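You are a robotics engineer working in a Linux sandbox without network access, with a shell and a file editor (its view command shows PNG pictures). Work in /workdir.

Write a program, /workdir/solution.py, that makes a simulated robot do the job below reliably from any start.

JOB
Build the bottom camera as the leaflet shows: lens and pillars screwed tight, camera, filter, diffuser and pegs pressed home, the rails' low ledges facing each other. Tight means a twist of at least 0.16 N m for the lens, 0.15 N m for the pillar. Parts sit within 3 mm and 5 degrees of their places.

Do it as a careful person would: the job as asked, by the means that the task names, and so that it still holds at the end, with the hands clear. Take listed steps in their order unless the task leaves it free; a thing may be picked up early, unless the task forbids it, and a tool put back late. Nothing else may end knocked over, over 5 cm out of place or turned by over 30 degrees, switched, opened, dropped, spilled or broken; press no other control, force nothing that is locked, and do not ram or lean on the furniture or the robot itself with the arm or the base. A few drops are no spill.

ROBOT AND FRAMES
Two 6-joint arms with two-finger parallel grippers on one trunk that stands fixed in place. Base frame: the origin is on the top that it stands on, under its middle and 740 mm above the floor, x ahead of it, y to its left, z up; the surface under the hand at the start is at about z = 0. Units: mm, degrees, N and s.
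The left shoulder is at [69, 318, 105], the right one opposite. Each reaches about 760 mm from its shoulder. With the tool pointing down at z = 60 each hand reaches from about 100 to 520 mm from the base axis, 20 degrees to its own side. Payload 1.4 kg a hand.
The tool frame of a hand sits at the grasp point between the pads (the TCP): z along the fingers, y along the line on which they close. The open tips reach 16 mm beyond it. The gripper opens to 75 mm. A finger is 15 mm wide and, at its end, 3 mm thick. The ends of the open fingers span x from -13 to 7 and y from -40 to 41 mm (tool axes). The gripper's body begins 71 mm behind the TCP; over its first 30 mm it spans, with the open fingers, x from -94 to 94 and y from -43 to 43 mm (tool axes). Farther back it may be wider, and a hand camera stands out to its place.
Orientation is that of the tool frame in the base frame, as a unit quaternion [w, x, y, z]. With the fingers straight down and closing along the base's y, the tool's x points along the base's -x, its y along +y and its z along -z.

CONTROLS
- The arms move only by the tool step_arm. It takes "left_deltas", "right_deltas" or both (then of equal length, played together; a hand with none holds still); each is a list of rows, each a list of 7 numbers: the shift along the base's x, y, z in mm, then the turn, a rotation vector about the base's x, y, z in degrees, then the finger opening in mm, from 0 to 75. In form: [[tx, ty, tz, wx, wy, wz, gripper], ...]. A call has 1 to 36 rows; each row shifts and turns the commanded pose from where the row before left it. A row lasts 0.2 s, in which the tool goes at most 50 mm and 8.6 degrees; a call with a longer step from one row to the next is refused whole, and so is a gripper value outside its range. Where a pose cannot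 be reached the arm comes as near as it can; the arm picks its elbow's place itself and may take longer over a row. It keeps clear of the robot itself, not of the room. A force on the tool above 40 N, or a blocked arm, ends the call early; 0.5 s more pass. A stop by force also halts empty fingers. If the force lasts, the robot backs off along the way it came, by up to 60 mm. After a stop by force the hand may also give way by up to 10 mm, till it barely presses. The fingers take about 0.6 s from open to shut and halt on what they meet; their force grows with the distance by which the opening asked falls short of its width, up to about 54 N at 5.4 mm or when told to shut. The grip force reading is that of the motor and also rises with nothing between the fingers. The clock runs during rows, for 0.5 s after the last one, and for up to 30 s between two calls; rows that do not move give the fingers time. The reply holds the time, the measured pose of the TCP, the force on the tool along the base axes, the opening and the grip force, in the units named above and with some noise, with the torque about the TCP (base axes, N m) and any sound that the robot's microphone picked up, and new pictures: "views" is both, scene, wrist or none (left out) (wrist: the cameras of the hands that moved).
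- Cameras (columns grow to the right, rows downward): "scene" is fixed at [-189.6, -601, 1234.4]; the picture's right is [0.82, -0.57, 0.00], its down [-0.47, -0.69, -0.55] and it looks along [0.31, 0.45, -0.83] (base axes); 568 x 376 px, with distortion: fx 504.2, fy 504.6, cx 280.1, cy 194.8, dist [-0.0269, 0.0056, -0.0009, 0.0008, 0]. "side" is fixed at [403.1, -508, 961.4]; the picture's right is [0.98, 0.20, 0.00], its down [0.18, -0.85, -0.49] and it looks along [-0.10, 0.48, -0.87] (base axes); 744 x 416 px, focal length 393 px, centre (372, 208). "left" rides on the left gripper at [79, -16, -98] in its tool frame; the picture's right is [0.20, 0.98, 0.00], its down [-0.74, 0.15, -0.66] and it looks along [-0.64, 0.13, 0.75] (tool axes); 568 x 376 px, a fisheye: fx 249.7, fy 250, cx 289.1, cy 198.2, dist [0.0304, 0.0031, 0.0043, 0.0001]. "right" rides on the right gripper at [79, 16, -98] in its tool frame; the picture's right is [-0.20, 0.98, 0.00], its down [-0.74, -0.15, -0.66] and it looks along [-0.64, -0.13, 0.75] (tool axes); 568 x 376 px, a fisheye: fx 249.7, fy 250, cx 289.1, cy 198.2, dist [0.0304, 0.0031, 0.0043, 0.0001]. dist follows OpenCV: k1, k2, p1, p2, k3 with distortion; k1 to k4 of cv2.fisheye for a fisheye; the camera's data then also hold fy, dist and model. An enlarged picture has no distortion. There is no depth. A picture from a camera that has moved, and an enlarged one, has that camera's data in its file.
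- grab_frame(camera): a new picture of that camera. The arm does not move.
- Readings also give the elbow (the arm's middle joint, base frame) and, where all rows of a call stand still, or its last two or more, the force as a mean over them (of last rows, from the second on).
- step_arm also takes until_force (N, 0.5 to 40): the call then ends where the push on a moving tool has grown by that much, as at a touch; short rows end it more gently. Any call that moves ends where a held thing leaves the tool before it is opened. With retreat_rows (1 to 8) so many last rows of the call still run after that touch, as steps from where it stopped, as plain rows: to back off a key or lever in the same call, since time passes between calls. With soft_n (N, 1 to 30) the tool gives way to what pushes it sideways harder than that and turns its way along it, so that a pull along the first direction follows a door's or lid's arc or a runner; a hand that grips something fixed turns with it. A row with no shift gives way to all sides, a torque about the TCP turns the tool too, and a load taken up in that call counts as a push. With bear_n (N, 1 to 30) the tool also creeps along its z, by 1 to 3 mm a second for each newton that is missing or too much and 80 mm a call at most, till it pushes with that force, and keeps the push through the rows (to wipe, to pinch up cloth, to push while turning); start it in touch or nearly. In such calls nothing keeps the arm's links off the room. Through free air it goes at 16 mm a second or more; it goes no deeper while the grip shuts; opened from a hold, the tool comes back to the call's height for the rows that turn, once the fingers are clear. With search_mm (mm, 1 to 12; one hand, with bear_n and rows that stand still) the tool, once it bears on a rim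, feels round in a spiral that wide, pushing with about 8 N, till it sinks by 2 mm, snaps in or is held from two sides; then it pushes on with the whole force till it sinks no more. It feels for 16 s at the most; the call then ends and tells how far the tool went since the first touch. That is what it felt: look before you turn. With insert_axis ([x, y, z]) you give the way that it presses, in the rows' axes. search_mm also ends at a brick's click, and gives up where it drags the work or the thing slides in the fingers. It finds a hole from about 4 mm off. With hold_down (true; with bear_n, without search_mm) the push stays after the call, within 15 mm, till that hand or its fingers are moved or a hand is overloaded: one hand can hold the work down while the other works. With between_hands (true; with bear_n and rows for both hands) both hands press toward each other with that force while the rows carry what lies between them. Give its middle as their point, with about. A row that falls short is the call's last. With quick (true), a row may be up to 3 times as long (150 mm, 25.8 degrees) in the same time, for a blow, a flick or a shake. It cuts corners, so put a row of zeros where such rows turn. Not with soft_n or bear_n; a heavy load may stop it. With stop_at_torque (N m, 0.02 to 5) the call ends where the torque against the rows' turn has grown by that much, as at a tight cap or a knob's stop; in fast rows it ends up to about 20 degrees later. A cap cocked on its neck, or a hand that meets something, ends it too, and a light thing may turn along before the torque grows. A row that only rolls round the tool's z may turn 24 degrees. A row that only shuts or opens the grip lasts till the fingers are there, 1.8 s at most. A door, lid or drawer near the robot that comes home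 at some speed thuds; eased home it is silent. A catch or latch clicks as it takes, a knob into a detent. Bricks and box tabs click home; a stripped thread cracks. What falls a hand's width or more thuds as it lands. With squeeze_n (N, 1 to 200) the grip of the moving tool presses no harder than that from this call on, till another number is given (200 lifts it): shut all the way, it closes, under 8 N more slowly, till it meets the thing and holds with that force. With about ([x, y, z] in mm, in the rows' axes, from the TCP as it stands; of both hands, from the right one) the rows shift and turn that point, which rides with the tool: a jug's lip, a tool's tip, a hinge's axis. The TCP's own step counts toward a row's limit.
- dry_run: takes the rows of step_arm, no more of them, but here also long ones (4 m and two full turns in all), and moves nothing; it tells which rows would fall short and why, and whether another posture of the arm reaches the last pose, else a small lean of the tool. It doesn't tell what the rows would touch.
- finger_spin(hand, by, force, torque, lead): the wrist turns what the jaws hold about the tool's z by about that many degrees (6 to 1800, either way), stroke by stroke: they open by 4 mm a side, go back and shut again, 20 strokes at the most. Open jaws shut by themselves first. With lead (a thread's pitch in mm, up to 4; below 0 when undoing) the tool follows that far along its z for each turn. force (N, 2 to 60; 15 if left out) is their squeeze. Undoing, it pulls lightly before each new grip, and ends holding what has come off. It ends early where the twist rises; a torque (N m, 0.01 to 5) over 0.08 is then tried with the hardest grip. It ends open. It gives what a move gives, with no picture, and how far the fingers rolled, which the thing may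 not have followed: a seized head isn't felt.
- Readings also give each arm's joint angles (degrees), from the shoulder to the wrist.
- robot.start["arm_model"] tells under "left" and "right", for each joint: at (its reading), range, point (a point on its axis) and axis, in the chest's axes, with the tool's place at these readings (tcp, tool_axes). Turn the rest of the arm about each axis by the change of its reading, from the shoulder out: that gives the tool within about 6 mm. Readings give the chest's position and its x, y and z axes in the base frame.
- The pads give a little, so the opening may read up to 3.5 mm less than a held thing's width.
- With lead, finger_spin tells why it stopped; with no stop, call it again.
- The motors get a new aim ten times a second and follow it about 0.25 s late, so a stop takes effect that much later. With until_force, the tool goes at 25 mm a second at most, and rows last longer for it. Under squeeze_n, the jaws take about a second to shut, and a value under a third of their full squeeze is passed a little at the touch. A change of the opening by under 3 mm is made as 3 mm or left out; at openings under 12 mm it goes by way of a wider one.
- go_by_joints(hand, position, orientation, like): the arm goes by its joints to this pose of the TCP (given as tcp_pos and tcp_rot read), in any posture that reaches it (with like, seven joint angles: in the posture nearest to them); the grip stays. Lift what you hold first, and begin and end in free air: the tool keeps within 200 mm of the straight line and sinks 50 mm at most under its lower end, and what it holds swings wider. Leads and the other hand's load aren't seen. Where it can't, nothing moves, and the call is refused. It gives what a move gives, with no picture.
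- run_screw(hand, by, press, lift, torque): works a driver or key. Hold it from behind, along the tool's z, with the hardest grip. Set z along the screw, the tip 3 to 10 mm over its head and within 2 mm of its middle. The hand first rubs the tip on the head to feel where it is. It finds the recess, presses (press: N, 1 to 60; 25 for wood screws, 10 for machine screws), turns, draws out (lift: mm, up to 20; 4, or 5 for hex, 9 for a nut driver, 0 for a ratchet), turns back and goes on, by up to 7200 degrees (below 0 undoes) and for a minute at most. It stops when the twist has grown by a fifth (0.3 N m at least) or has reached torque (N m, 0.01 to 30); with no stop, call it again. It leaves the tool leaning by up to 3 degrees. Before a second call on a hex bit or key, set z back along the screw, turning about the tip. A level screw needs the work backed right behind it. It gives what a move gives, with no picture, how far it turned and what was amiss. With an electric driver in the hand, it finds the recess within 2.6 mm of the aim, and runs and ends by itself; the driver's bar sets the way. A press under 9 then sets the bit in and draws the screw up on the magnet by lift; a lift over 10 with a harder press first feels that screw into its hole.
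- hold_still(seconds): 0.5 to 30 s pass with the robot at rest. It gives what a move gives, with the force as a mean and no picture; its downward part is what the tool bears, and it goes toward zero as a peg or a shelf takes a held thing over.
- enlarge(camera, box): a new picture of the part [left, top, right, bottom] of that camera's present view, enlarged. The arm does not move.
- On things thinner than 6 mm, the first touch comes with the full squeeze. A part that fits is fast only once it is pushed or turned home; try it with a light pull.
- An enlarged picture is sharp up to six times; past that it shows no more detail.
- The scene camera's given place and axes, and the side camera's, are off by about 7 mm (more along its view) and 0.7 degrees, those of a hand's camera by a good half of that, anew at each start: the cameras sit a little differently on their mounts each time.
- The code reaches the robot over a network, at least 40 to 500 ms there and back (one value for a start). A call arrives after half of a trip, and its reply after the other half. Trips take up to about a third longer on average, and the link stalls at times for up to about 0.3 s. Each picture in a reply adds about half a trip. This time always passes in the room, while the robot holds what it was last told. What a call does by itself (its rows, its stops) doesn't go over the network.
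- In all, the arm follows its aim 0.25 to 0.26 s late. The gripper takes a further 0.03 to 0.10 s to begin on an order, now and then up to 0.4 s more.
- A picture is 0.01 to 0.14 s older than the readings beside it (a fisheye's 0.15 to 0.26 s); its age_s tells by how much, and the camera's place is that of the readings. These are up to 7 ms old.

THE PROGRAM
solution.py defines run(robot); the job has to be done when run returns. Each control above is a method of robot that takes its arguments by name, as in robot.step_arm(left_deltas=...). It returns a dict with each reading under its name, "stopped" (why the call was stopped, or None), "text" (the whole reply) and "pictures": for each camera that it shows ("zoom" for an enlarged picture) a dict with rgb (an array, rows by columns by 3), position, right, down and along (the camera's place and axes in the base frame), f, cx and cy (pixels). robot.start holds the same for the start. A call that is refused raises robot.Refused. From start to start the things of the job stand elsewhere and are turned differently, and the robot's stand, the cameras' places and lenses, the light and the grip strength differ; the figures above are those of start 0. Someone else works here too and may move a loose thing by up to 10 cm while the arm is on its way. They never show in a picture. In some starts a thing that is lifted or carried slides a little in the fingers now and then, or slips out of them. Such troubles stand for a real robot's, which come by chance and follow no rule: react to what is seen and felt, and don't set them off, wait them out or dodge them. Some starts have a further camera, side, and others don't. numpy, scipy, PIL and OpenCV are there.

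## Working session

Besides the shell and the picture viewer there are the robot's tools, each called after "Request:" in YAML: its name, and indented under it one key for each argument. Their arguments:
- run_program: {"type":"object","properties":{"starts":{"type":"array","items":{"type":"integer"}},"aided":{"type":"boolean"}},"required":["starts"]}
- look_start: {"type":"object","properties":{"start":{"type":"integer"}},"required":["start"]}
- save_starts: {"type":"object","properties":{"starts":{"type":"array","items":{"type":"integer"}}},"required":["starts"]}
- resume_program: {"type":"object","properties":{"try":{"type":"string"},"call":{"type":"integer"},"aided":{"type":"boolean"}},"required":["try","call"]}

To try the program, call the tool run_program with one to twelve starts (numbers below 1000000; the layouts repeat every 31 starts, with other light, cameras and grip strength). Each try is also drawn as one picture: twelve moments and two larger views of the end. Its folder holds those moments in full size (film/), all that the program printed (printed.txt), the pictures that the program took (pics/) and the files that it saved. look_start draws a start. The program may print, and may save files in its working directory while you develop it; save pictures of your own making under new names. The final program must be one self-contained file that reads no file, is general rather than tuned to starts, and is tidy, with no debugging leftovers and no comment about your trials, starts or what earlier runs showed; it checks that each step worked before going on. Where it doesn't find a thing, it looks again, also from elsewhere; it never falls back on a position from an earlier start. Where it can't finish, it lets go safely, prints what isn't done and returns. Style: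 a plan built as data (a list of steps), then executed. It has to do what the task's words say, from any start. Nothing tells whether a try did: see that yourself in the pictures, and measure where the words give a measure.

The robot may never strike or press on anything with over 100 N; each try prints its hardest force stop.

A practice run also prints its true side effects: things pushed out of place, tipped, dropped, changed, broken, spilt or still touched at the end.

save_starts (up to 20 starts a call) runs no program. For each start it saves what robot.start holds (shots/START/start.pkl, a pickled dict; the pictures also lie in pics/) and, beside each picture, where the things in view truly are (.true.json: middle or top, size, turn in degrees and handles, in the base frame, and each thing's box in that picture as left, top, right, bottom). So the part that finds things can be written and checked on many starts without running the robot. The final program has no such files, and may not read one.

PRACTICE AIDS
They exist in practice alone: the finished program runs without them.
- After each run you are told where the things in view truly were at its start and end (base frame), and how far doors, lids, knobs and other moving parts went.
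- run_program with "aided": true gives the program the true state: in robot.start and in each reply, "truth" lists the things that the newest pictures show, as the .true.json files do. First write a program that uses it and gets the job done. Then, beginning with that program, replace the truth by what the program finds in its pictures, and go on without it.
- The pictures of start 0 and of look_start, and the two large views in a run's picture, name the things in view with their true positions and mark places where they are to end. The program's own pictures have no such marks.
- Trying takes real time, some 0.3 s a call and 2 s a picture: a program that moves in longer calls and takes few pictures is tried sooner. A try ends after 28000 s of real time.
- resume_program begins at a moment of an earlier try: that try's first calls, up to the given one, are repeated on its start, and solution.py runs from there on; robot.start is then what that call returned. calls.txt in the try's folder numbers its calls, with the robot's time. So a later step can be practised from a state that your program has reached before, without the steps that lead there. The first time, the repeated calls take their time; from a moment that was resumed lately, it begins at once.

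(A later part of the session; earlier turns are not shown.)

View /workdir/pics/m.png

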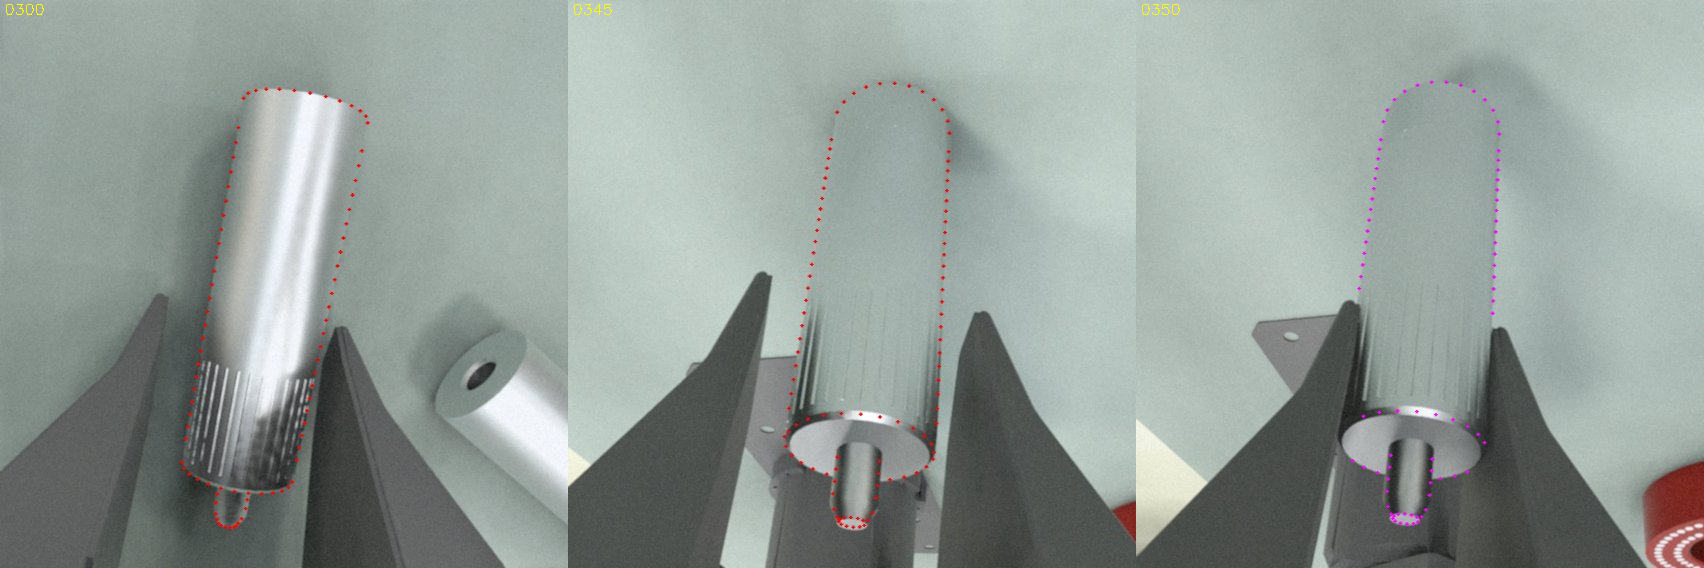

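```bash
cd /workdir; ls; ls dev dev/src; wc -l dev/src/*; cat dev/src/1_geo* dev/src/2_shape*
```

```text
__pycache__
dev
lay.py
mont.py
pics
runs
shots
solution.py
start0
dev:
L.sh
__pycache__
build.py
cal2.py
cal3.py
cal4.py
cal5.py
cal6.py
calan.py
dbg.py
ex.py
exp25.py
fing.py
fing2.py
geo.py
kin.py
main.py
mv.py
plot.py
shp.py
src
sub.py
t1.py
t2.py
t3.py
t4.py
vis.py

dev/src:
1_geo.py
2_shape.py
3_vision.py
4_arm.py
5_parts.py
6_world.py
7_route.py
8_hand.py
90_mount.py
   92 dev/src/1_geo.py
  300 dev/src/2_shape.py
  200 dev/src/3_vision.py
  235 dev/src/4_arm.py
   89 dev/src/5_parts.py
  163 dev/src/6_world.py
   70 dev/src/7_route.py
  110 dev/src/8_hand.py
  141 dev/src/90_mount.py
 1400 total
"""Builds the bottom camera with two arms, guided by the cameras on their hands.

One Kalman filter holds the errors of both arms and the pose of every part; it is fed by fitting
the edges of part models to pictures. A planner picks hand, grasp and path, and sets a part down
on the way where it has to be turned or passed to the other hand. PLAN lists the steps.
Units are mm, degrees, N and s; poses are 4x4 matrices in the robot's base frame.
"""
import itertools
import re
from dataclasses import dataclass, field

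import cv2
import numpy as np
from numpy.linalg import inv, norm
from scipy.spatial.transform import Rotation

EX, EY, EZ = np.eye(3)
CORNERS = [(1, 1), (1, -1), (-1, -1), (-1, 1)]
RANDOM = np.random.default_rng(0)


class Trouble(Exception):
    """An action did not have the effect that it should have had."""


# ---------------------------------------------------------------- rigid motions

def pose(shift=(0, 0, 0), turn=(0, 0, 0)):
    """Pose(s) from a shift and a rotation vector."""
    shift, turn = np.broadcast_arrays(np.asarray(shift, float), np.asarray(turn, float))
    T = np.zeros(shift.shape[:-1] + (4, 4))
    R = Rotation.from_rotvec(turn.reshape(-1, 3).copy(), degrees=True).as_matrix()
    T[..., :3, :3], T[..., :3, 3], T[..., 3, 3] = R.reshape(shift.shape + (3,)), shift, 1
    return T


def turned(axis, angle):
    return pose(turn=np.multiply.outer(angle, axis))


def raised(T, height):
    return pose(np.multiply.outer(height, EZ)) @ T


def motion(d):
    return pose(d[..., :3], d[..., 3:])


def twist(T):
    """The inverse of motion()."""
    return np.r_[T[:3, 3], Rotation.from_matrix(T[:3, :3]).as_rotvec(degrees=True)]


def difference(A, B):
    """Shift and turn, in the outer axes, that lead from B to A."""
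    return np.r_[A[:3, 3] - B[:3, 3], twist(A @ inv(B))[3:]]


def nudged(T, d):
    """The inverse of difference()."""
    return pose(T[:3, 3] + d[..., :3], d[..., 3:]) @ pose(-T[:3, 3]) @ T


def apply(T, points):
    if T.ndim == 2:
        return points @ T[:3, :3].T + T[:3, 3]
    return points @ T[:, :3, :3].transpose(0, 2, 1) + T[:, None, :3, 3]


def adjoint(T):
    """Maps a small motion of frame T to the same motion of the outer frame."""
    A = np.zeros((6, 6))
    A[:3, :3] = A[3:, 3:] = T[:3, :3]
    A[:3, 3:] = np.radians(np.cross(T[:3, 3], T[:3, :3].T).T)
    return A


def from_axes(origin, *axes):
    T = pose(origin)
    T[:3, :3] = Rotation.from_matrix(np.transpose(axes)).as_matrix()
    return T


def lean(T):
    """Angle between a pose's z axis and the outer z axis."""
    return np.degrees(np.arccos(np.clip(T[..., 2, 2], -1, 1)))


def unit(v):
    return v / (norm(v, axis=-1, keepdims=True) + 1e-12)


# ---------------------------------------------------------------- shapes

class Shape:
    """Solids, for clearance and for what hides what, and edges, for fitting to pictures.

    An edge sample holds a point, its direction, the normals and widths of the two faces that
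    meet there, its rounding, and whether it also shows when it is not part of the outline."""

    def __init__(self):
        self.solids, self.samples, self.cones = [], np.zeros((0, 16)), []

    def edge(self, points, along, a, b, rounding=0, widths=(99, 99), crease=True):
        columns = [np.broadcast_to(v, (len(points), len(np.atleast_2d(v)[0])))
                   for v in (points, along, a, b, (rounding, *widths, crease))]
        self.samples = np.vstack([self.samples, np.hstack(columns)])

    def line(self, start, end, a, b, spacing=5, **options):
        span = np.subtract(end, start)
        count = int(np.clip(norm(span) / spacing, 3, 24))
        points = start + np.outer((np.arange(count) + 0.5) / count * 0.92 + 0.04, span)
        self.edge(points, unit(span), a, b, **options)

    def rim(self, centre, radius, a, b, rounding=0, **options):
        """A circular edge; the normals a and b are given as (outward, upward)."""
        count = int(np.clip(2 * radius, 12, 56))
        out = turned(EZ, (np.arange(count) + 0.5) * 360 / count)[:, :3, 0]
        a, b = out * a[0] + EZ * a[1], out * b[0] + EZ * b[1]
        points = centre + radius * out - rounding * (a + b)
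        self.edge(points, np.cross(EZ, out), a, b, rounding, **options)

    def solid(self, low, high, is_round=False, bore=0):
        centre, half = np.add(high, low) / 2, np.subtract(high, low) / 2
        self.solids.append((centre, half, is_round, bore))
        return self

    def box(self, low, high, rounding=0, crease=True):
        self.solid(np.add(low, 0.3 * rounding), np.subtract(high, 0.3 * rounding))
        centre, half, axes = np.add(high, low) / 2, np.subtract(high, low) / 2, np.eye(3)
        for i, (a, b) in itertools.product(range(3), CORNERS):
            j, k = (i + 1) % 3, (i + 2) % 3
            middle = centre + (a * axes[j] + b * axes[k]) * (half - rounding)
            reach = axes[i] * (half - rounding)
            self.line(middle - reach, middle + reach, a * axes[j], b * axes[k], rounding=rounding,
                      widths=(2 * half[k], 2 * half[j]), crease=crease)

    def cylinder(self, radius, z0, z1, at=(0, 0), top_radius=None, bore=0, ends=(-1, 1), **options):
        """A cylinder, cone or tube along z; ends tells which of its rims can be seen."""
        radii = {-1: radius, 1: top_radius or radius}
        rounding = options.get("rounding", 0)
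        half = min(radii.values()) - 0.3 * rounding
        self.solid((*np.subtract(at, half), z0), (*np.add(at, half), z1 - 0.3 * rounding), True, bore)
        for end in ends:
            centre, widths = (*at, z1 if end > 0 else z0), (z1 - z0, radii[end] - bore)
            self.rim(centre, radii[end], (1, 0), (0, end), widths=widths, **options)
            if bore:
                self.rim(centre, bore, (-1, 0), (0, end), widths=widths)
        self.cones.append((at, radius, radii[1], z0 + rounding, z1 - rounding))

    def bounds(self):
        """Centre and radius of a ball that holds the shape."""
        ends = np.array([c + s * half for c, half, _, _ in self.solids for s in (-1, 1)])
        return (ends.max(0) + ends.min(0)) / 2, norm(np.ptp(ends, axis=0)) / 2

    def edges(self, eye, focal):
        """Points and directions of the edges that show from eye."""
        points, along, a, b = (self.samples[:, i:i + 3] for i in (0, 3, 6, 9))
        rounding, width_a, width_b, crease = self.samples[:, 12:].T
        sight, distance = unit(eye - points), norm(eye - points, axis=1)
        face_a, face_b = (a * sight).sum(1), (b * sight).sum(1)
        outline = face_a * face_b < 0
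        across = unit(np.cross(sight, along))
        across *= np.sign((across * (a + b)).sum(1))[:, None]
        points = points + rounding[:, None] * np.where(outline[:, None], across, unit(a + b))
        distinct = np.minimum(face_a * width_a, face_b * width_b) * focal / distance > 3
        shown = outline | (distinct & (crease > 0))
        points, along = [points[shown]], [along[shown]]
        for at, r0, r1, z0, z1 in self.cones:
            offset, slope = eye[:2] - at, (r1 - r0) / (z1 - z0)
            cosine = (r0 + (eye[2] - z0) * slope) / norm(offset)
            count = int(np.clip((z1 - z0) / 2.5, 2, 24))
            rise = (z1 - z0) * ((np.arange(count) + 0.5) / count * 0.9 + 0.05)
            for side in (-1, 1) if abs(cosine) < 1 else ():
                angle = np.arctan2(offset[1], offset[0]) + side * np.arccos(cosine)
                out = np.array([np.cos(angle), np.sin(angle), 0])
                points.append((*at, z0) + r0 * out + np.outer(rise, EZ + slope * out))
                along.append(np.tile(EZ + slope * out, (count, 1)))
        points, along = np.vstack(points), np.vstack(along)
        shown = ~self.hides(eye, points)
        return points[shown], along[shown]

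    def hides(self, eye, points, margin=-0.15):
        """Which points lie behind the shape, grown by margin, as seen from eye."""
        rays = points - eye + 1e-9
        hidden = np.zeros(len(points), bool)
        for centre, half, is_round, bore in self.solids:
            start = eye - centre
            low, high = (-half - margin - start) / rays, (half + margin - start) / rays
            enter = np.minimum(low, high).max(1).clip(0)
            leave = np.maximum(low, high).min(1).clip(None, 1)
            if is_round:
                square = (rays[:, :2] ** 2).sum(1)
                nearest = -rays[:, :2] @ start[:2] / square
                miss = start[:2] @ start[:2] / square - nearest ** 2
                outer, inner = (np.sqrt((r * r / square - miss).clip(0))
                                for r in (half[0] + margin, max(bore - margin, 0)))
                enter, leave = np.maximum(enter, nearest - outer), np.minimum(leave, nearest + outer)
                leave[(enter > nearest - inner) & (leave < nearest + inner)] = -1
            hidden |= enter < leave
        return hidden

    def balls(self):
        """Rows of centre and radius that roughly fill the shape."""
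        rows = []
        for centre, half, is_round, _ in self.solids:
            radius = min(half.min(), 13)
            steps = [np.linspace(radius - h, h - radius, int((h - radius) / 6 + 1.9)) for h in half]
            grid = np.array(list(itertools.product(*steps)))
            if is_round:
                grid = grid[norm(grid[:, :2], axis=1) <= half[0] - radius + 3]
            rows.append(np.c_[centre + grid, np.full(len(grid), radius)])
        return np.vstack(rows)


class Fingers(Shape):
    """The gripper at one opening, in the tool frame."""

    # A finger's cross-sections: z, least x, greatest x, thickness.
    SECTIONS = np.array([(-71, -92, 14, 25), (-54, -88, 11, 25), (-40, -55, 10, 18),
                         (-15, -29, 8, 8), (0, -18, 7, 5), (14, -5, 7, 3)], float)
    OUTER = np.array([(6.24, 3.0, 13.3), (6.41, 7.56, -13.13), (6.51, 23.65, -51.94)])
    INNER = np.array([(6.8, -0.08, 13.95), (-4.61, -0.04, 14.29), (-17.49, 0, 0.35)])
    # Balls round the gripper's body and the wrist.
    BODY = np.array([(x, y, -84, 17) for x in (-80, -54, -28, -2) for y in (-30, 0, 30)]
                    + [(-44, 0, z, 38) for z in (-115, -140, -166)] + [(25, 0, -125, 15)], float)

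    def __init__(self, opening):
        super().__init__()
        self.opening = opening
        self.solid((-20, -opening / 2 - 20, -50), (10, opening / 2 + 20, 14))

    def edges(self, eye, focal):
        points, along = [], []
        for side in (-1, 1):
            inner_shows = side * eye[1] < self.opening / 2 - 3
            for corners in (self.OUTER, self.INNER)[:1 + inner_shows]:
                corners = (corners + EY * self.opening / 2) * (1, side, 1)
                for start, end in zip(corners, corners[1:]):
                    points.append(start + np.outer(np.linspace(0.08, 0.85, 14), end - start))
                    along.append(np.tile(unit(end - start), (14, 1)))
        return np.vstack(points), np.vstack(along)

    def hides(self, eye, points, margin=0.7):
        z = np.arange(-70, 14.1, 3)
        least, greatest, thickness = (np.interp(z, *self.SECTIONS[:, [0, i]].T) for i in (1, 2, 3))
        rays = points - eye
        share = (z - eye[2]) / np.maximum(rays[:, 2:], 1e-3)
        x, y = eye[0] + share * rays[:, :1], eye[1] + share * rays[:, 1:2]
        depth = np.abs(y) - self.opening / 2
        finger = (x > least - margin) & (x < greatest + margin) \
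            & (depth > -margin) & (depth < thickness + margin)
        body = (z < -58) & (x < 10) & (np.abs(y) < 75)
        return ((finger | body) & (share < 1)).any(1)

    def balls(self):
        rows = []
        for z in (14, 7, 0, -8, -17, -28, -40, -54, -68):
            least, greatest, thickness = (np.interp(z, *self.SECTIONS[:, [0, i]].T) for i in (1, 2, 3))
            radius = thickness / 2
            for x in np.linspace(least + radius, greatest - radius, 3 if z > -10 else 4):
                rows.append((x, radius, z, radius))
        rows = np.array(rows + [(x, y, -56, 4) for x in (-93, 11) for y in (4, 26)]) + (0, self.opening / 2, 0, 0)
        return np.vstack([rows, rows * (1, -1, 1, 1)])


def base_shape():
    shape = Shape()
    shape.box((-88, -70, 0), (88, 70, 14), rounding=1.4, crease=False)
    for a, b in CORNERS:
        shape.cylinder(4, 14, 25.7, (72.2 * a, 54.2 * b), ends=(1,))
    inner, outer, top = 22.65, 28.25, 23.2
    for side in turned(EZ, [0, 90, 180, 270]):
        out, across = side[:3, 0], side[:3, 1]
        ends = apply(side, np.array([(inner, -outer, 14), (outer, outer, top)]))
        shape.solid(ends.min(0), ends.max(0))
        for reach, normal in ((outer, out), (inner, -out)):
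            for z, widths in ((14, (99, 99)), (top, (9, 5.6))):
                middle = out * reach + z * EZ
                shape.line(middle - across * reach, middle + across * reach, normal, EZ, widths=widths)
    return shape


def camera_shape():
    shape = Shape()
    shape.box((-22, -22, 0), (22, 22, 40), rounding=2, crease=False)
    shape.cylinder(17, 40, 45, bore=12.9, ends=(1,))
    shape.rim((0, 0, 40), 17, (1, 0), (0, 1))
    return shape


def lens_shape():
    shape = Shape()
    shape.cylinder(12, 0, 4, ends=(-1,))
    shape.cylinder(17, 4, 40)
    shape.cylinder(14.8, 40, 48, ends=(1,))
    for z in (20.8, 22.1):
        shape.rim((0, 0, z), 17, (1, 0), (1, 0))
    shape.rim((0, 0, 48), 12, (0, 1), (0, 1))
    return shape


def filter_shape():
    shape = Shape()
    shape.cylinder(19, 0, 12, rounding=1, crease=False)
    shape.rim((0, 0, 12), 15, (0, 1), (0, 1))
    return shape


def pillar_shape():
    shape = Shape()
    shape.cylinder(13, 0, 80, rounding=0.7)
    shape.cylinder(3.6, 80, 90, ends=())
    shape.cylinder(3.6, 90, 93, top_radius=2.2, ends=(1,))
    return shape


def plate_shape():
    shape = Shape()
    shape.box((-84, -66, 0), (84, 66, 6))
    shape.cylinder(25, 6, 16, bore=21.3, ends=(1,))
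    shape.rim((0, 0, 6), 25, (1, 0), (0, 1))
    for a, b in CORNERS:
        shape.rim((72 * a, 54 * b, 6), 4.6, (-1, 0), (0, 1))
        shape.rim((64 * a, 28 * b, 6), 4.4, (-1, 0), (0, 1))
    return shape


def light_shape():
    shape = Shape()
    shape.cylinder(46, 0, 28, bore=26.2)
    return shape


def diffuser_shape():
    shape = Shape()
    shape.cylinder(25.5, 0, 8, bore=21.5, ends=(-1,))
    shape.cylinder(46, 8, 16, bore=21.5)
    return shape


def peg_shape():
    shape = Shape()
    shape.cylinder(3.6, 0, 8, ends=())
    shape.cylinder(7, 8, 58, rounding=0.6, crease=False)
    shape.cylinder(3, 58, 63.6, ends=())
    shape.cylinder(3, 63.6, 67, top_radius=1.6, ends=(1,), crease=False)
    return shape


def rail_shape():
    shape = Shape()
    shape.box((-78, -7, 0), (78, 7, 10))
    shape.box((-56, -2.5, 10), (56, 7, 16))
    for x in (-64, 64):
        shape.rim((x, 0, 10), 3.4, (-1, 0), (0, 1))
    return shape


class Obstacles:
    """The table and a set of posed shapes, asked for their distance from balls."""

    FAR = 30.0

    def __init__(self, posed_shapes):
        self.solids, boxes = [], []
        for T, shape in posed_shapes:
            for centre, half, is_round, bore in shape.solids:
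                frame = T @ pose(centre)
                self.solids.append((inv(frame).astype(np.float32), half, is_round, bore))
                boxes.append(frame[:3, 3] + np.outer((-1, 1), np.abs(frame[:3, :3]) @ half))
        self.low, self.high = np.array(boxes).transpose(1, 0, 2)

    def gaps(self, points, radii, floor=0):
        """For each row of balls, the least gap between them and anything."""
        gaps = np.minimum(self.FAR, (points[..., 2] - radii).min(1) - floor)
        points, reach = points.astype(np.float32), radii.max() + self.FAR
        low, high = points.min(1)[:, None] - reach, points.max(1)[:, None] + reach
        near = ((self.low < high) & (self.high > low)).all(2)
        for i in np.flatnonzero(near.any(0)):
            to_local, half, is_round, bore = self.solids[i]
            x, y, z = np.abs(apply(to_local, points[near[:, i]])).transpose(2, 0, 1)
            if is_round:
                radius = np.hypot(x, y)
                side = np.maximum(radius - half[0], bore - radius)
            else:
                side = np.maximum(x - half[0], y - half[1])
            gap = (np.maximum(side, z - half[2]) - radii).min(1)
            gaps[near[:, i]] = np.minimum(gaps[near[:, i]], gap)
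        return gaps
```

```bash
cd /workdir; cat dev/src/3_vision*
```

```text
# ---------------------------------------------------------------- estimation

class Unknown:
    """Six numbers of the filter's state: a pose within a parent, or six joint offsets."""

    def __init__(self, state, value, sigma, parent=None):
        self.state, self.value, self.parent = state, value, parent
        self.index = slice(len(state.covariance), len(state.covariance) + 6)
        state.unknowns.append(self)
        state.covariance = np.pad(state.covariance, (0, 6))
        self.loosen(sigma)

    def spread(self, sigma):
        """The covariance that goes with six standard deviations."""
        return np.diag(np.square(sigma))

    def loosen(self, sigma, keep=1):
        """Keeps a share of the present uncertainty and adds to it."""
        covariance = self.state.covariance
        covariance[self.index] *= keep
        covariance[:, self.index] *= keep
        covariance[self.index, self.index] += self.spread(sigma)

    def reset(self, value, sigma, parent=None):
        self.value, self.parent = value, parent
        self.loosen(sigma, 0)

    def nudge(self, d):
        self.value = self.value + d if self.value.ndim == 1 else nudged(self.value, d)

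    @property
    def pose(self):
        return self.parent.pose @ self.value if self.parent else self.value

    def jacobian(self):
        """How the state moves this frame, as a motion of the base frame."""
        outer = self.parent.pose if self.parent else np.eye(4)
        J = self.parent.jacobian() if self.parent else np.zeros((6, len(self.state.covariance)))
        J[:, self.index] += adjoint(outer @ pose(self.value[:3, 3]))
        return J


class State:
    """An error-state Kalman filter."""

    def __init__(self):
        self.unknowns, self.covariance = [], np.zeros((0, 0))

    def relative(self, camera, part):
        """A part's pose in a camera, with Jacobian and covariance in the part's own axes."""
        J = adjoint(inv(part.pose)) @ (part.jacobian() - camera.jacobian())
        return inv(camera.pose) @ part.pose, J, J @ self.covariance @ J.T

    def update(self, J, information, pull, noise):
        """Takes in the likelihood exp(pull.d - d.information.d / 2), blurred by noise, of d = J x."""
        blur = inv(np.eye(6) + information @ noise)
        information, pull, cross = blur @ information, blur @ pull, self.covariance @ J.T
        gain = cross @ inv(np.eye(6) + information @ J @ cross)
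        self.covariance -= gain @ information @ cross.T
        self.covariance = (self.covariance + self.covariance.T) / 2
        change = gain @ pull
        for unknown in self.unknowns:
            unknown.nudge(change[unknown.index])


@dataclass
class Fit:
    """A shape's pose in a camera, as its edges in one picture tell it."""
    pose: np.ndarray
    quality: float      # share of the shape's edge points that lie on an edge in the picture
    count: int
    information: np.ndarray
    pull: np.ndarray
    surprise: float     # squared distance from the expected pose, in standard deviations


def contrast(gradient):
    grey = gradient.mean(-1, keepdims=True)
    return np.sqrt(grey[..., 0] ** 2 + 3 * ((gradient - grey) ** 2).sum(-1))


class View:
    """One picture of a hand's camera, whole (fisheye) or enlarged (pinhole)."""

    def __init__(self, picture):
        self.rgb = picture["rgb"]
        self.size = np.array(self.rgb.shape[1::-1])
        self.focal = np.array([picture["f"], picture.get("fy", picture["f"])])
        self.centre = np.array([picture["cx"], picture["cy"]])
        self.fisheye = picture["dist"] if picture.get("model") == "fisheye" else None
        self.read_pose = from_axes(*(picture[key] for key in ("position", "right", "down", "along")))
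        self.image = cv2.GaussianBlur(np.sqrt(self.rgb.astype(np.float32) * 160 + 400), (0, 0), 0.8)

    def pixels(self, points):
        if self.fisheye is None:
            return points[..., :2] / np.maximum(points[..., 2:], 1e-3) * self.focal + self.centre
        angle = np.arctan2(norm(points[..., :2], axis=-1), points[..., 2])
        bent = angle * np.polyval([*self.fisheye[::-1], 1], angle ** 2)
        return unit(points[..., :2]) * bent[..., None] * self.focal + self.centre

    def shows(self, points, border=4):
        uv = self.pixels(points)
        return (points[..., 2] > 20) & ((uv > border) & (uv < self.size - 1 - border)).all(-1)

    def project_edges(self, T, points, along):
        """Pixels and pixel normals of edge points."""
        uv = self.pixels(apply(T, points))
        tangent = unit(self.pixels(apply(T, points + 0.1 * along)) - uv)
        return uv, tangent[..., ::-1] * (1, -1)

    def edge_jacobian(self, T, points, uv, normals):
        moved = self.pixels(apply(T @ motion(0.01 * np.eye(6)), points))
        return ((moved - uv) * normals).sum(-1).T / 0.01

    def edges_across(self, uv, normals, reach):
        """Offsets and strengths of the three clearest picture edges along each normal."""
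        steps = np.arange(-reach - 2, reach + 3)
        lines = uv[:, None] + steps[:, None] * normals[:, None]
        sideways = normals[:, None, ::-1] * (1, -1)
        profile = sum(cv2.remap(self.image, (lines + k * sideways).astype(np.float32), None,
                                cv2.INTER_LINEAR, borderMode=cv2.BORDER_REPLICATE) for k in (-2, 0, 2))
        slope = contrast((profile[:, 2:] - profile[:, :-2]) / 6)
        before, here, after = slope[:, :-2], slope[:, 1:-1], slope[:, 2:]
        strength = np.where((here >= before) & (here > after) & (here > 1.2), here, 0)
        offset = steps[2:-2] + (before - after) / np.minimum(before - 2 * here + after, -1e-6) / 2
        best = np.argsort(-strength, axis=1)[:, :3]
        return (np.take_along_axis(np.where(strength > 0, offset, 1e3), best, 1),
                np.take_along_axis(strength, best, 1))

    def edge_maps(self, scale):
        """Blurred maps of the edges of eight directions, in a picture scaled down."""
        image = cv2.resize(self.image, None, fx=scale, fy=scale, interpolation=cv2.INTER_AREA)
        dx, dy = cv2.Sobel(image, -1, 1, 0) / 8, cv2.Sobel(image, -1, 0, 1) / 8
        slopes = [contrast(dx * np.cos(a) + dy * np.sin(a)) for a in np.arange(8) * np.pi / 8]
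        maps = np.array([np.clip((slopes[k] - slopes[k - 4] - 1) / 6, 0, 1) for k in range(8)], np.float32)
        maps = np.array([cv2.GaussianBlur(m, (0, 0), 1.2) for m in maps])
        maps[:, [0, -1]] = maps[:, :, [0, -1]] = 0
        return maps

    def search(self, T, covariance, points, along, spread):
        """A few poses near T that put the edge points on picture edges; a random search."""
        scale = min(1, max(5 / spread, 0.7 * norm(T[:3, 3]) / self.focal[0]))
        maps, root = self.edge_maps(scale), np.linalg.cholesky(covariance)
        pick = RANDOM.permutation(len(points))[:70]
        best = np.zeros((1, 6))
        for count, width in ((1200, 1.2), (700, 0.4), (400, 0.15)):
            tried = best[RANDOM.integers(len(best), size=count)] + width * RANDOM.normal(size=(count, 6))
            tried[:len(best)] = best
            uv, normals = self.project_edges(T @ motion(tried @ root.T), points[pick], along[pick])
            direction = np.round(np.arctan2(normals[..., 1], normals[..., 0]) * 8 / np.pi).astype(int) % 8
            u, v = ((uv + 0.5) * scale).astype(int).clip(0, np.array(maps.shape[:0:-1]) - 1).transpose(2, 0, 1)
            score = maps[direction, v, u].mean(1) - 0.001 * (tried ** 2).sum(1)
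            best = tried[np.argsort(-score)[:20]]
        return list(T @ motion(best[[0, 2, 8]] @ root.T)), 2.5 / scale

    def fit(self, shape, expected, covariance, hidden):
        """Fits a shape near an expected pose; hidden() masks points that other things cover."""
        def visible(T):
            points, along = shape.edges(inv(T)[:3, 3], self.focal[0])
            shown = self.shows(apply(T, points))
            shown[shown] = ~hidden(apply(T, points[shown]))
            return points[shown], along[shown]

        def refine(T, reach):
            for reach in np.ceil([reach + tolerance, reach / 2 + tolerance, 2 + tolerance]).astype(int):
                points, along = visible(T)
                if len(points) < 12:
                    return None
                uv, normals = self.project_edges(T, points, along)
                offsets, strengths = self.edges_across(uv, normals, reach)
                J, so_far = self.edge_jacobian(T, points, uv, normals), twist(inv(expected) @ T)
                d, rows = np.zeros(6), np.arange(len(points))
                for width in np.geomspace(reach, max(reach / 4, tolerance), 5):
                    misses = (offsets - (J @ d)[:, None]) / width
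                    weights = np.minimum(strengths / 6, 1) / (1 + misses ** 2) ** 2
                    chosen = weights.argmax(1)
                    weight, offset = weights[rows, chosen] / width ** 2, offsets[rows, chosen]
                    information, pull = J.T @ (J * weight[:, None]), J.T @ (weight * offset)
                    d = np.linalg.solve(information + prior, pull - prior @ so_far)
                T = T @ motion(d)
            on_edge = np.abs(offsets - (J @ d)[:, None]) < tolerance
            quality = (on_edge * np.minimum(strengths / 3, 1)).max(1).mean()
            return Fit(T, quality, len(points), information, pull + information @ so_far,
                       (so_far + d) @ prior @ (so_far + d))

        points, along = visible(expected)
        if len(points) < 12:
            return None
        covariance = covariance + 0.01 * np.eye(6)
        prior = inv(covariance)
        tolerance = 0.6 + 0.12 * self.focal[0] / norm(expected[:3, 3])
        J = self.edge_jacobian(expected, points, *self.project_edges(expected, points, along))
        spread = np.sqrt(((J @ covariance) * J).sum(1).mean())
        fits = [refine(expected, min(2.5 * spread, 10))]
        if spread > 2.5:
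            starts, reach = self.search(expected, covariance, points, along, spread)
            fits += [refine(T, reach) for T in starts]
        return max(filter(None, fits), key=lambda fit: fit.quality - 0.002 * fit.surprise, default=None)
```

```bash
cd /workdir; cat dev/src/4_arm*
```

```text
# ---------------------------------------------------------------- arms

class Linkage:
    """Closed-form kinematics of one arm as its motors read it.

    Its six angles are: heading, upper arm's elevation, elbow, wrist pitch, wrist side tilt, roll."""

    def __init__(self, model, chest):
        joints = [i for i, axis in enumerate(model["axis"]) if any(axis)]
        points = np.array(model["point"])[joints] + chest
        axes = unit(np.array(model["axis"])[joints])
        tool = from_axes(np.add(model["tcp"], chest), *model["tool_axes"])
        reach = np.linalg.lstsq(np.c_[axes[4], -axes[5]], points[5] - points[4], rcond=None)[0][0]
        wrist = points[4] + reach * axes[4]
        self.foot, self.wrist = points[0] * (1, 1, 0), apply(inv(tool), wrist)
        self.shoulder = np.array([norm((points[1] - points[0])[:2]), points[1, 2]])
        self.lengths = norm(np.diff([*points[1:4], wrist], axis=0), axis=1)
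        jogged = pose(points) @ pose(turn=axes) @ pose(-points) @ tool
        signs = np.sign(np.diag(self.angles(jogged) - self.angles(tool)))
        travel = np.array(model["range"])[joints].T - np.array(model["at"])[joints]
        self.low, self.high = np.sort(self.angles(tool) + signs * travel, axis=0)

    def angles(self, T):
        """Inverse kinematics; NaN beyond the arm's length."""
        upper, fore, last = self.lengths
        R = T[..., :3, :3]
        x, y, z = np.moveaxis(T[..., :3, 3] + R @ self.wrist - self.foot, -1, 0)
        heading = np.arctan2(y, x)
        cos, sin = np.cos(heading)[..., None], np.sin(heading)[..., None]
        out, across = cos * R[..., 0, :] + sin * R[..., 1, :], cos * R[..., 1, :] - sin * R[..., 0, :]
        pitch = np.arctan2(out[..., 2], -R[..., 2, 2])
        ahead = np.hypot(x, y) - last * np.sin(pitch) - self.shoulder[0]
        above = z + last * np.cos(pitch) - self.shoulder[1]
        span, slope = np.hypot(ahead, above), np.arctan2(above, ahead)
        with np.errstate(invalid="ignore"):
            a = slope + np.arccos((upper ** 2 + span ** 2 - fore ** 2) / (2 * upper * span))
            b = slope - np.arccos((fore ** 2 + span ** 2 - upper ** 2) / (2 * fore * span))
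        side, roll = np.arcsin(across[..., 2].clip(-1, 1)), np.arctan2(across[..., 0], across[..., 1])
        return np.degrees(np.stack([heading, a, b - a, pitch - b, side, roll], -1))

    def joints(self, angles):
        """Places of shoulder, elbow, wrist pitch joint and wrist."""
        heading = np.radians(angles[..., :1])
        slopes = np.radians(np.cumsum(angles[..., 1:4], -1) - (0, 0, 90))
        ahead, above = (start + np.cumsum(np.insert(self.lengths * f(slopes), 0, 0, -1), -1)
                        for start, f in zip(self.shoulder, (np.cos, np.sin)))
        return self.foot + np.stack([ahead * np.cos(heading), ahead * np.sin(heading), above], -1)

    def tool(self, angles):
        """Forward kinematics."""
        T = turned(EZ, angles[..., 0]) @ turned(EY, -angles[..., 1:4].sum(-1)) \
            @ turned(EX, angles[..., 4]) @ turned(EY, 180) @ turned(EZ, angles[..., 5])
        T[..., :3, 3] = self.joints(angles)[..., 3, :] - T[..., :3, :3] @ self.wrist
        return T

    def slack(self, angles):
        """Degrees left to the nearest joint limit, or to a stretched elbow."""
        room = np.minimum(angles - self.low, self.high - angles).min(-1)
        return np.nan_to_num(np.minimum(room, -angles[..., 2] - 20), nan=-99)


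class Arm:
    """One arm with its hand and camera. Poses are true ones; angles are those of the motors."""

    DEAD_BAND = np.array([0.4, 0.8, 0.8, 0.7, 0.6, 0.6])     # what friction holds a joint back by
    STIFFNESS = np.array([80, 80, 80, 10, 10, 10])           # N m a radian
    LOCAL_ERROR = np.array([0.8, 0.8, 0.8, 0.25, 0.25, 0.25])
    FULL_SQUEEZE = 200

    def __init__(self, robot, side, state):
        self.robot, self.side, self.state = robot, side, state
        self.linkage = Linkage(robot.start["arm_model"][side], robot.start["chest position"])
        self.reply, self.held, self.grasp, self.grip, self.heard = robot.start, None, None, 75.0, []
        self.aim = self.read_pose()
        self.angles = self.linkage.angles(self.aim)
        self.lead, self.sag = np.zeros((2, 6))
        self.lens = View(robot.start["pictures"][side])
        self.read_camera = inv(self.aim) @ self.lens.read_pose
        self.mount = Unknown(state, pose(self.linkage.foot), (12, 9, 6, 1, 1, 1.5))
        self.offsets = Unknown(state, np.zeros(6), (0.1, 1.5, 1.5, 4, 3, 3))
        self.local = Unknown(state, np.eye(4), self.LOCAL_ERROR)
        self.camera_place = Unknown(state, self.read_camera, (8, 5, 8, 0.5, 0.5, 0.5), self)

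    # The model

    def reading(self, name):
        return np.array(self.reply[f"{self.side}_{name}"])

    def read_pose(self):
        w, x, y, z = self.reading("tcp_rot")
        return pose(self.reading("tcp_pos"), Rotation.from_quat([x, y, z, w]).as_rotvec(degrees=True))

    def placing(self):
        return self.mount.value @ pose(-self.linkage.foot)

    def tool(self, angles):
        return self.placing() @ self.linkage.tool(angles + self.offsets.value) @ self.local.value

    def solve(self, T):
        return self.linkage.angles(inv(self.placing()) @ T @ inv(self.local.value)) - self.offsets.value

    @property
    def pose(self):
        return self.tool(self.angles)

    def jacobian(self):
        J, T = self.mount.jacobian(), self.pose
        jogs = inv(T) @ self.tool(self.angles + 0.01 * np.eye(6))
        J[:, self.offsets.index] = adjoint(T) @ np.array([twist(jog) for jog in jogs]).T / 0.01
        J[:, self.local.index] = adjoint(T)
        return J

    def moved_to(self, read_pose):
        """Takes a new reading; what the model misses locally fades with the way gone."""
        angles = self.linkage.angles(read_pose)
        way = norm(angles - self.angles)
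        keep = np.exp(-way / 40 - 0.06 * min(way, 1))
        self.local.value = motion(keep * twist(self.local.value))
        self.local.loosen(self.LOCAL_ERROR * np.sqrt(1 - keep ** 2), keep)
        self.angles = angles

    def limbs(self, angles):
        """Centres and radii of balls along the links."""
        joints = self.linkage.joints(angles + self.offsets.value)
        blend = np.array([np.interp(np.r_[0.4:2:0.2, 2, 2.5], range(4), row) for row in np.eye(4)]).T
        return apply(self.placing(), blend @ joints), np.full(len(blend), 42.0)

    def gaps(self, angles, obstacles, opening, load=None):
        """Least gaps of the fingers (with the balls of a load), and of the rest of the arm."""
        T, fingers = self.tool(angles), Fingers(opening).balls()
        camera = apply(self.camera_place.value, np.array([(-8, 0, -11), (8, 0, -11)]))
        body = np.vstack([Fingers.BODY, np.c_[camera, (18, 18)]])
        near = obstacles.gaps(apply(T, fingers[:, :3]), fingers[:, 3], floor=-1)
        if load is not None:
            near = np.minimum(near, obstacles.gaps(apply(T, load[:, :3]), load[:, 3]))
        return near, np.minimum(obstacles.gaps(apply(T, body[:, :3]), body[:, 3]),
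                                obstacles.gaps(*self.limbs(angles)))

    # Motion

    def call(self, control, **arguments):
        self.reply = getattr(self.robot, control)(**arguments)
        for line in self.reply["text"].splitlines():
            self.heard += re.findall(r"snap|pop|crack|thud", line) if line.startswith("heard") else []
        self.moved_to(self.read_pose())
        return self.reply

    def send(self, aims, **options):
        """Plays one row for each aim. Tells whether the call was cut short."""
        for first in range(0, len(aims), 36):
            rows = []
            for aim in aims[first:first + 36]:
                rows.append([*map(float, difference(aim, self.aim)), float(self.grip)])
                self.aim = aim
            if self.call("step_arm", **{f"{self.side}_deltas": rows}, **options)["stopped"]:
                self.aim = self.read_pose()
                return True
        return False

    def give(self, angles, force):
        """How far the joints give under a downward force on what the hand holds."""
        point = apply(self.held.value, self.held.shape.bounds()[0]) if self.held else 14 * EZ
        heights = apply(self.tool(angles + 0.01 * np.eye(7, 6)), point[None])[:, 0, 2]
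        return -force * (heights[:6] - heights[6]) / 0.01 * np.degrees(1) ** 2 / 1000 / self.STIFFNESS

    def follow(self, way, speed=30, rest=2, push=0, **options):
        """Takes the joints through postures, by at most speed mm a row, pushing down with a force.

        The aim leads each joint by what friction, the load and the push take of it."""
        aims, start = [], self.linkage.angles(self.aim)
        push -= self.held.kind.weight if self.held else 0
        for before, posture in zip([self.angles, *way], way):
            step = posture - before
            self.lead = np.where(np.abs(step) > 0.12, np.sign(step) * self.DEAD_BAND, self.lead)
            end = posture + self.lead + self.sag + self.give(posture, push)
            end = end.clip(self.linkage.low + 0.2, self.linkage.high - 0.2)
            fine = self.linkage.tool(np.linspace(start, end, 9))
            steps = np.array([difference(b, a) for a, b in zip(fine, fine[1:])])
            rows = 8 * max(norm(steps[:, :3], axis=1).max() / speed, norm(steps[:, 3:], axis=1).max() / 8)
            rows = int(max(rows, np.abs(end - start).max() / 10)) + 1
            aims += list(self.linkage.tool(np.linspace(start, end, rows + 1)[1:]))
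            start = end
        if self.send(aims + aims[-1:] * rest, **options):
            raise Trouble("the arm was stopped: " + self.reply["stopped"])

    def glide(self, T, speed=12, **options):
        """Moves the tool along a straight line."""
        d = difference(T, self.pose)
        count = int(max(norm(d[:3]) / 12, norm(d[3:]) / 6)) + 1
        way = self.solve(nudged(self.pose, np.outer(np.arange(1, count + 1) / count, d)))
        if self.linkage.slack(way).min() < -2:
            raise Trouble("a straight move is out of reach")
        self.follow(way, speed, **options)

    def come_down(self, target, point, rise, learning):
        """Comes down on a pose, and learns by how much the joints miss it.

        Friction makes small moves jump, so all joints first back off, rocking round a point."""
        goal, pivot = self.solve(target), pose(point)
        rocks = np.c_[np.tile(rise * EZ, (8, 1)), list(itertools.product((-3, 3), repeat=3))]
        backs = self.solve(nudged(target @ pivot, rocks) @ inv(pivot))
        rising = np.nan_to_num(self.solve(raised(target, rise)) - goal)
        play = np.nan_to_num(np.abs(backs - goal) / self.DEAD_BAND).min(1)
        against = ((backs - goal) * rising * (np.abs(rising) > 0.1) < 0).sum(1)
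        out = backs[np.argmax(play - against + self.linkage.slack(backs).clip(None, 2))]
        if min(self.linkage.slack(goal), self.linkage.slack(out)) < -1:
            raise Trouble("the place is out of reach")
        self.follow([out, out, (out + goal) / 2, goal], 6)
        self.sag = np.clip(self.sag + (goal - self.angles) * learning, -1.5, 1.5)

    def renew_aim(self):
        """Sets the robot's aim to where the hand is; for free air, when the aim is in doubt."""
        self.aim = self.linkage.tool(self.angles.clip(self.linkage.low + 1, self.linkage.high - 1))
        x, y, z, w = map(float, Rotation.from_matrix(self.aim[:3, :3]).as_quat())
        self.call("go_by_joints", hand=self.side, position=self.aim[:3, 3].tolist(), orientation=[w, x, y, z])

    def set_grip(self, opening, squeeze=FULL_SQUEEZE):
        self.grip = min(opening, 75)
        self.send([self.aim] * 3, squeeze_n=squeeze)
        return float(self.reading("grip_width"))

    def picture(self, points=None):
        """The camera's whole view, or an enlarged part of it round the given points."""
        if points is None:
            view = View(self.robot.grab_frame(camera=self.side)["pictures"][self.side])
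        else:
            uv = self.lens.pixels(apply(inv(self.camera_place.pose), points))
            half = np.clip(np.ptp(uv, axis=0).max() / 2 + 12, 60, 180)
            middle = np.clip((uv.min(0) + uv.max(0)) / 2, half, self.lens.size - half)
            box = [*map(float, middle - half), *map(float, middle + half)]
            view = View(self.robot.enlarge(camera=self.side, box=box)["pictures"]["zoom"])
        self.moved_to(view.read_pose @ inv(self.read_camera))
        return view
```

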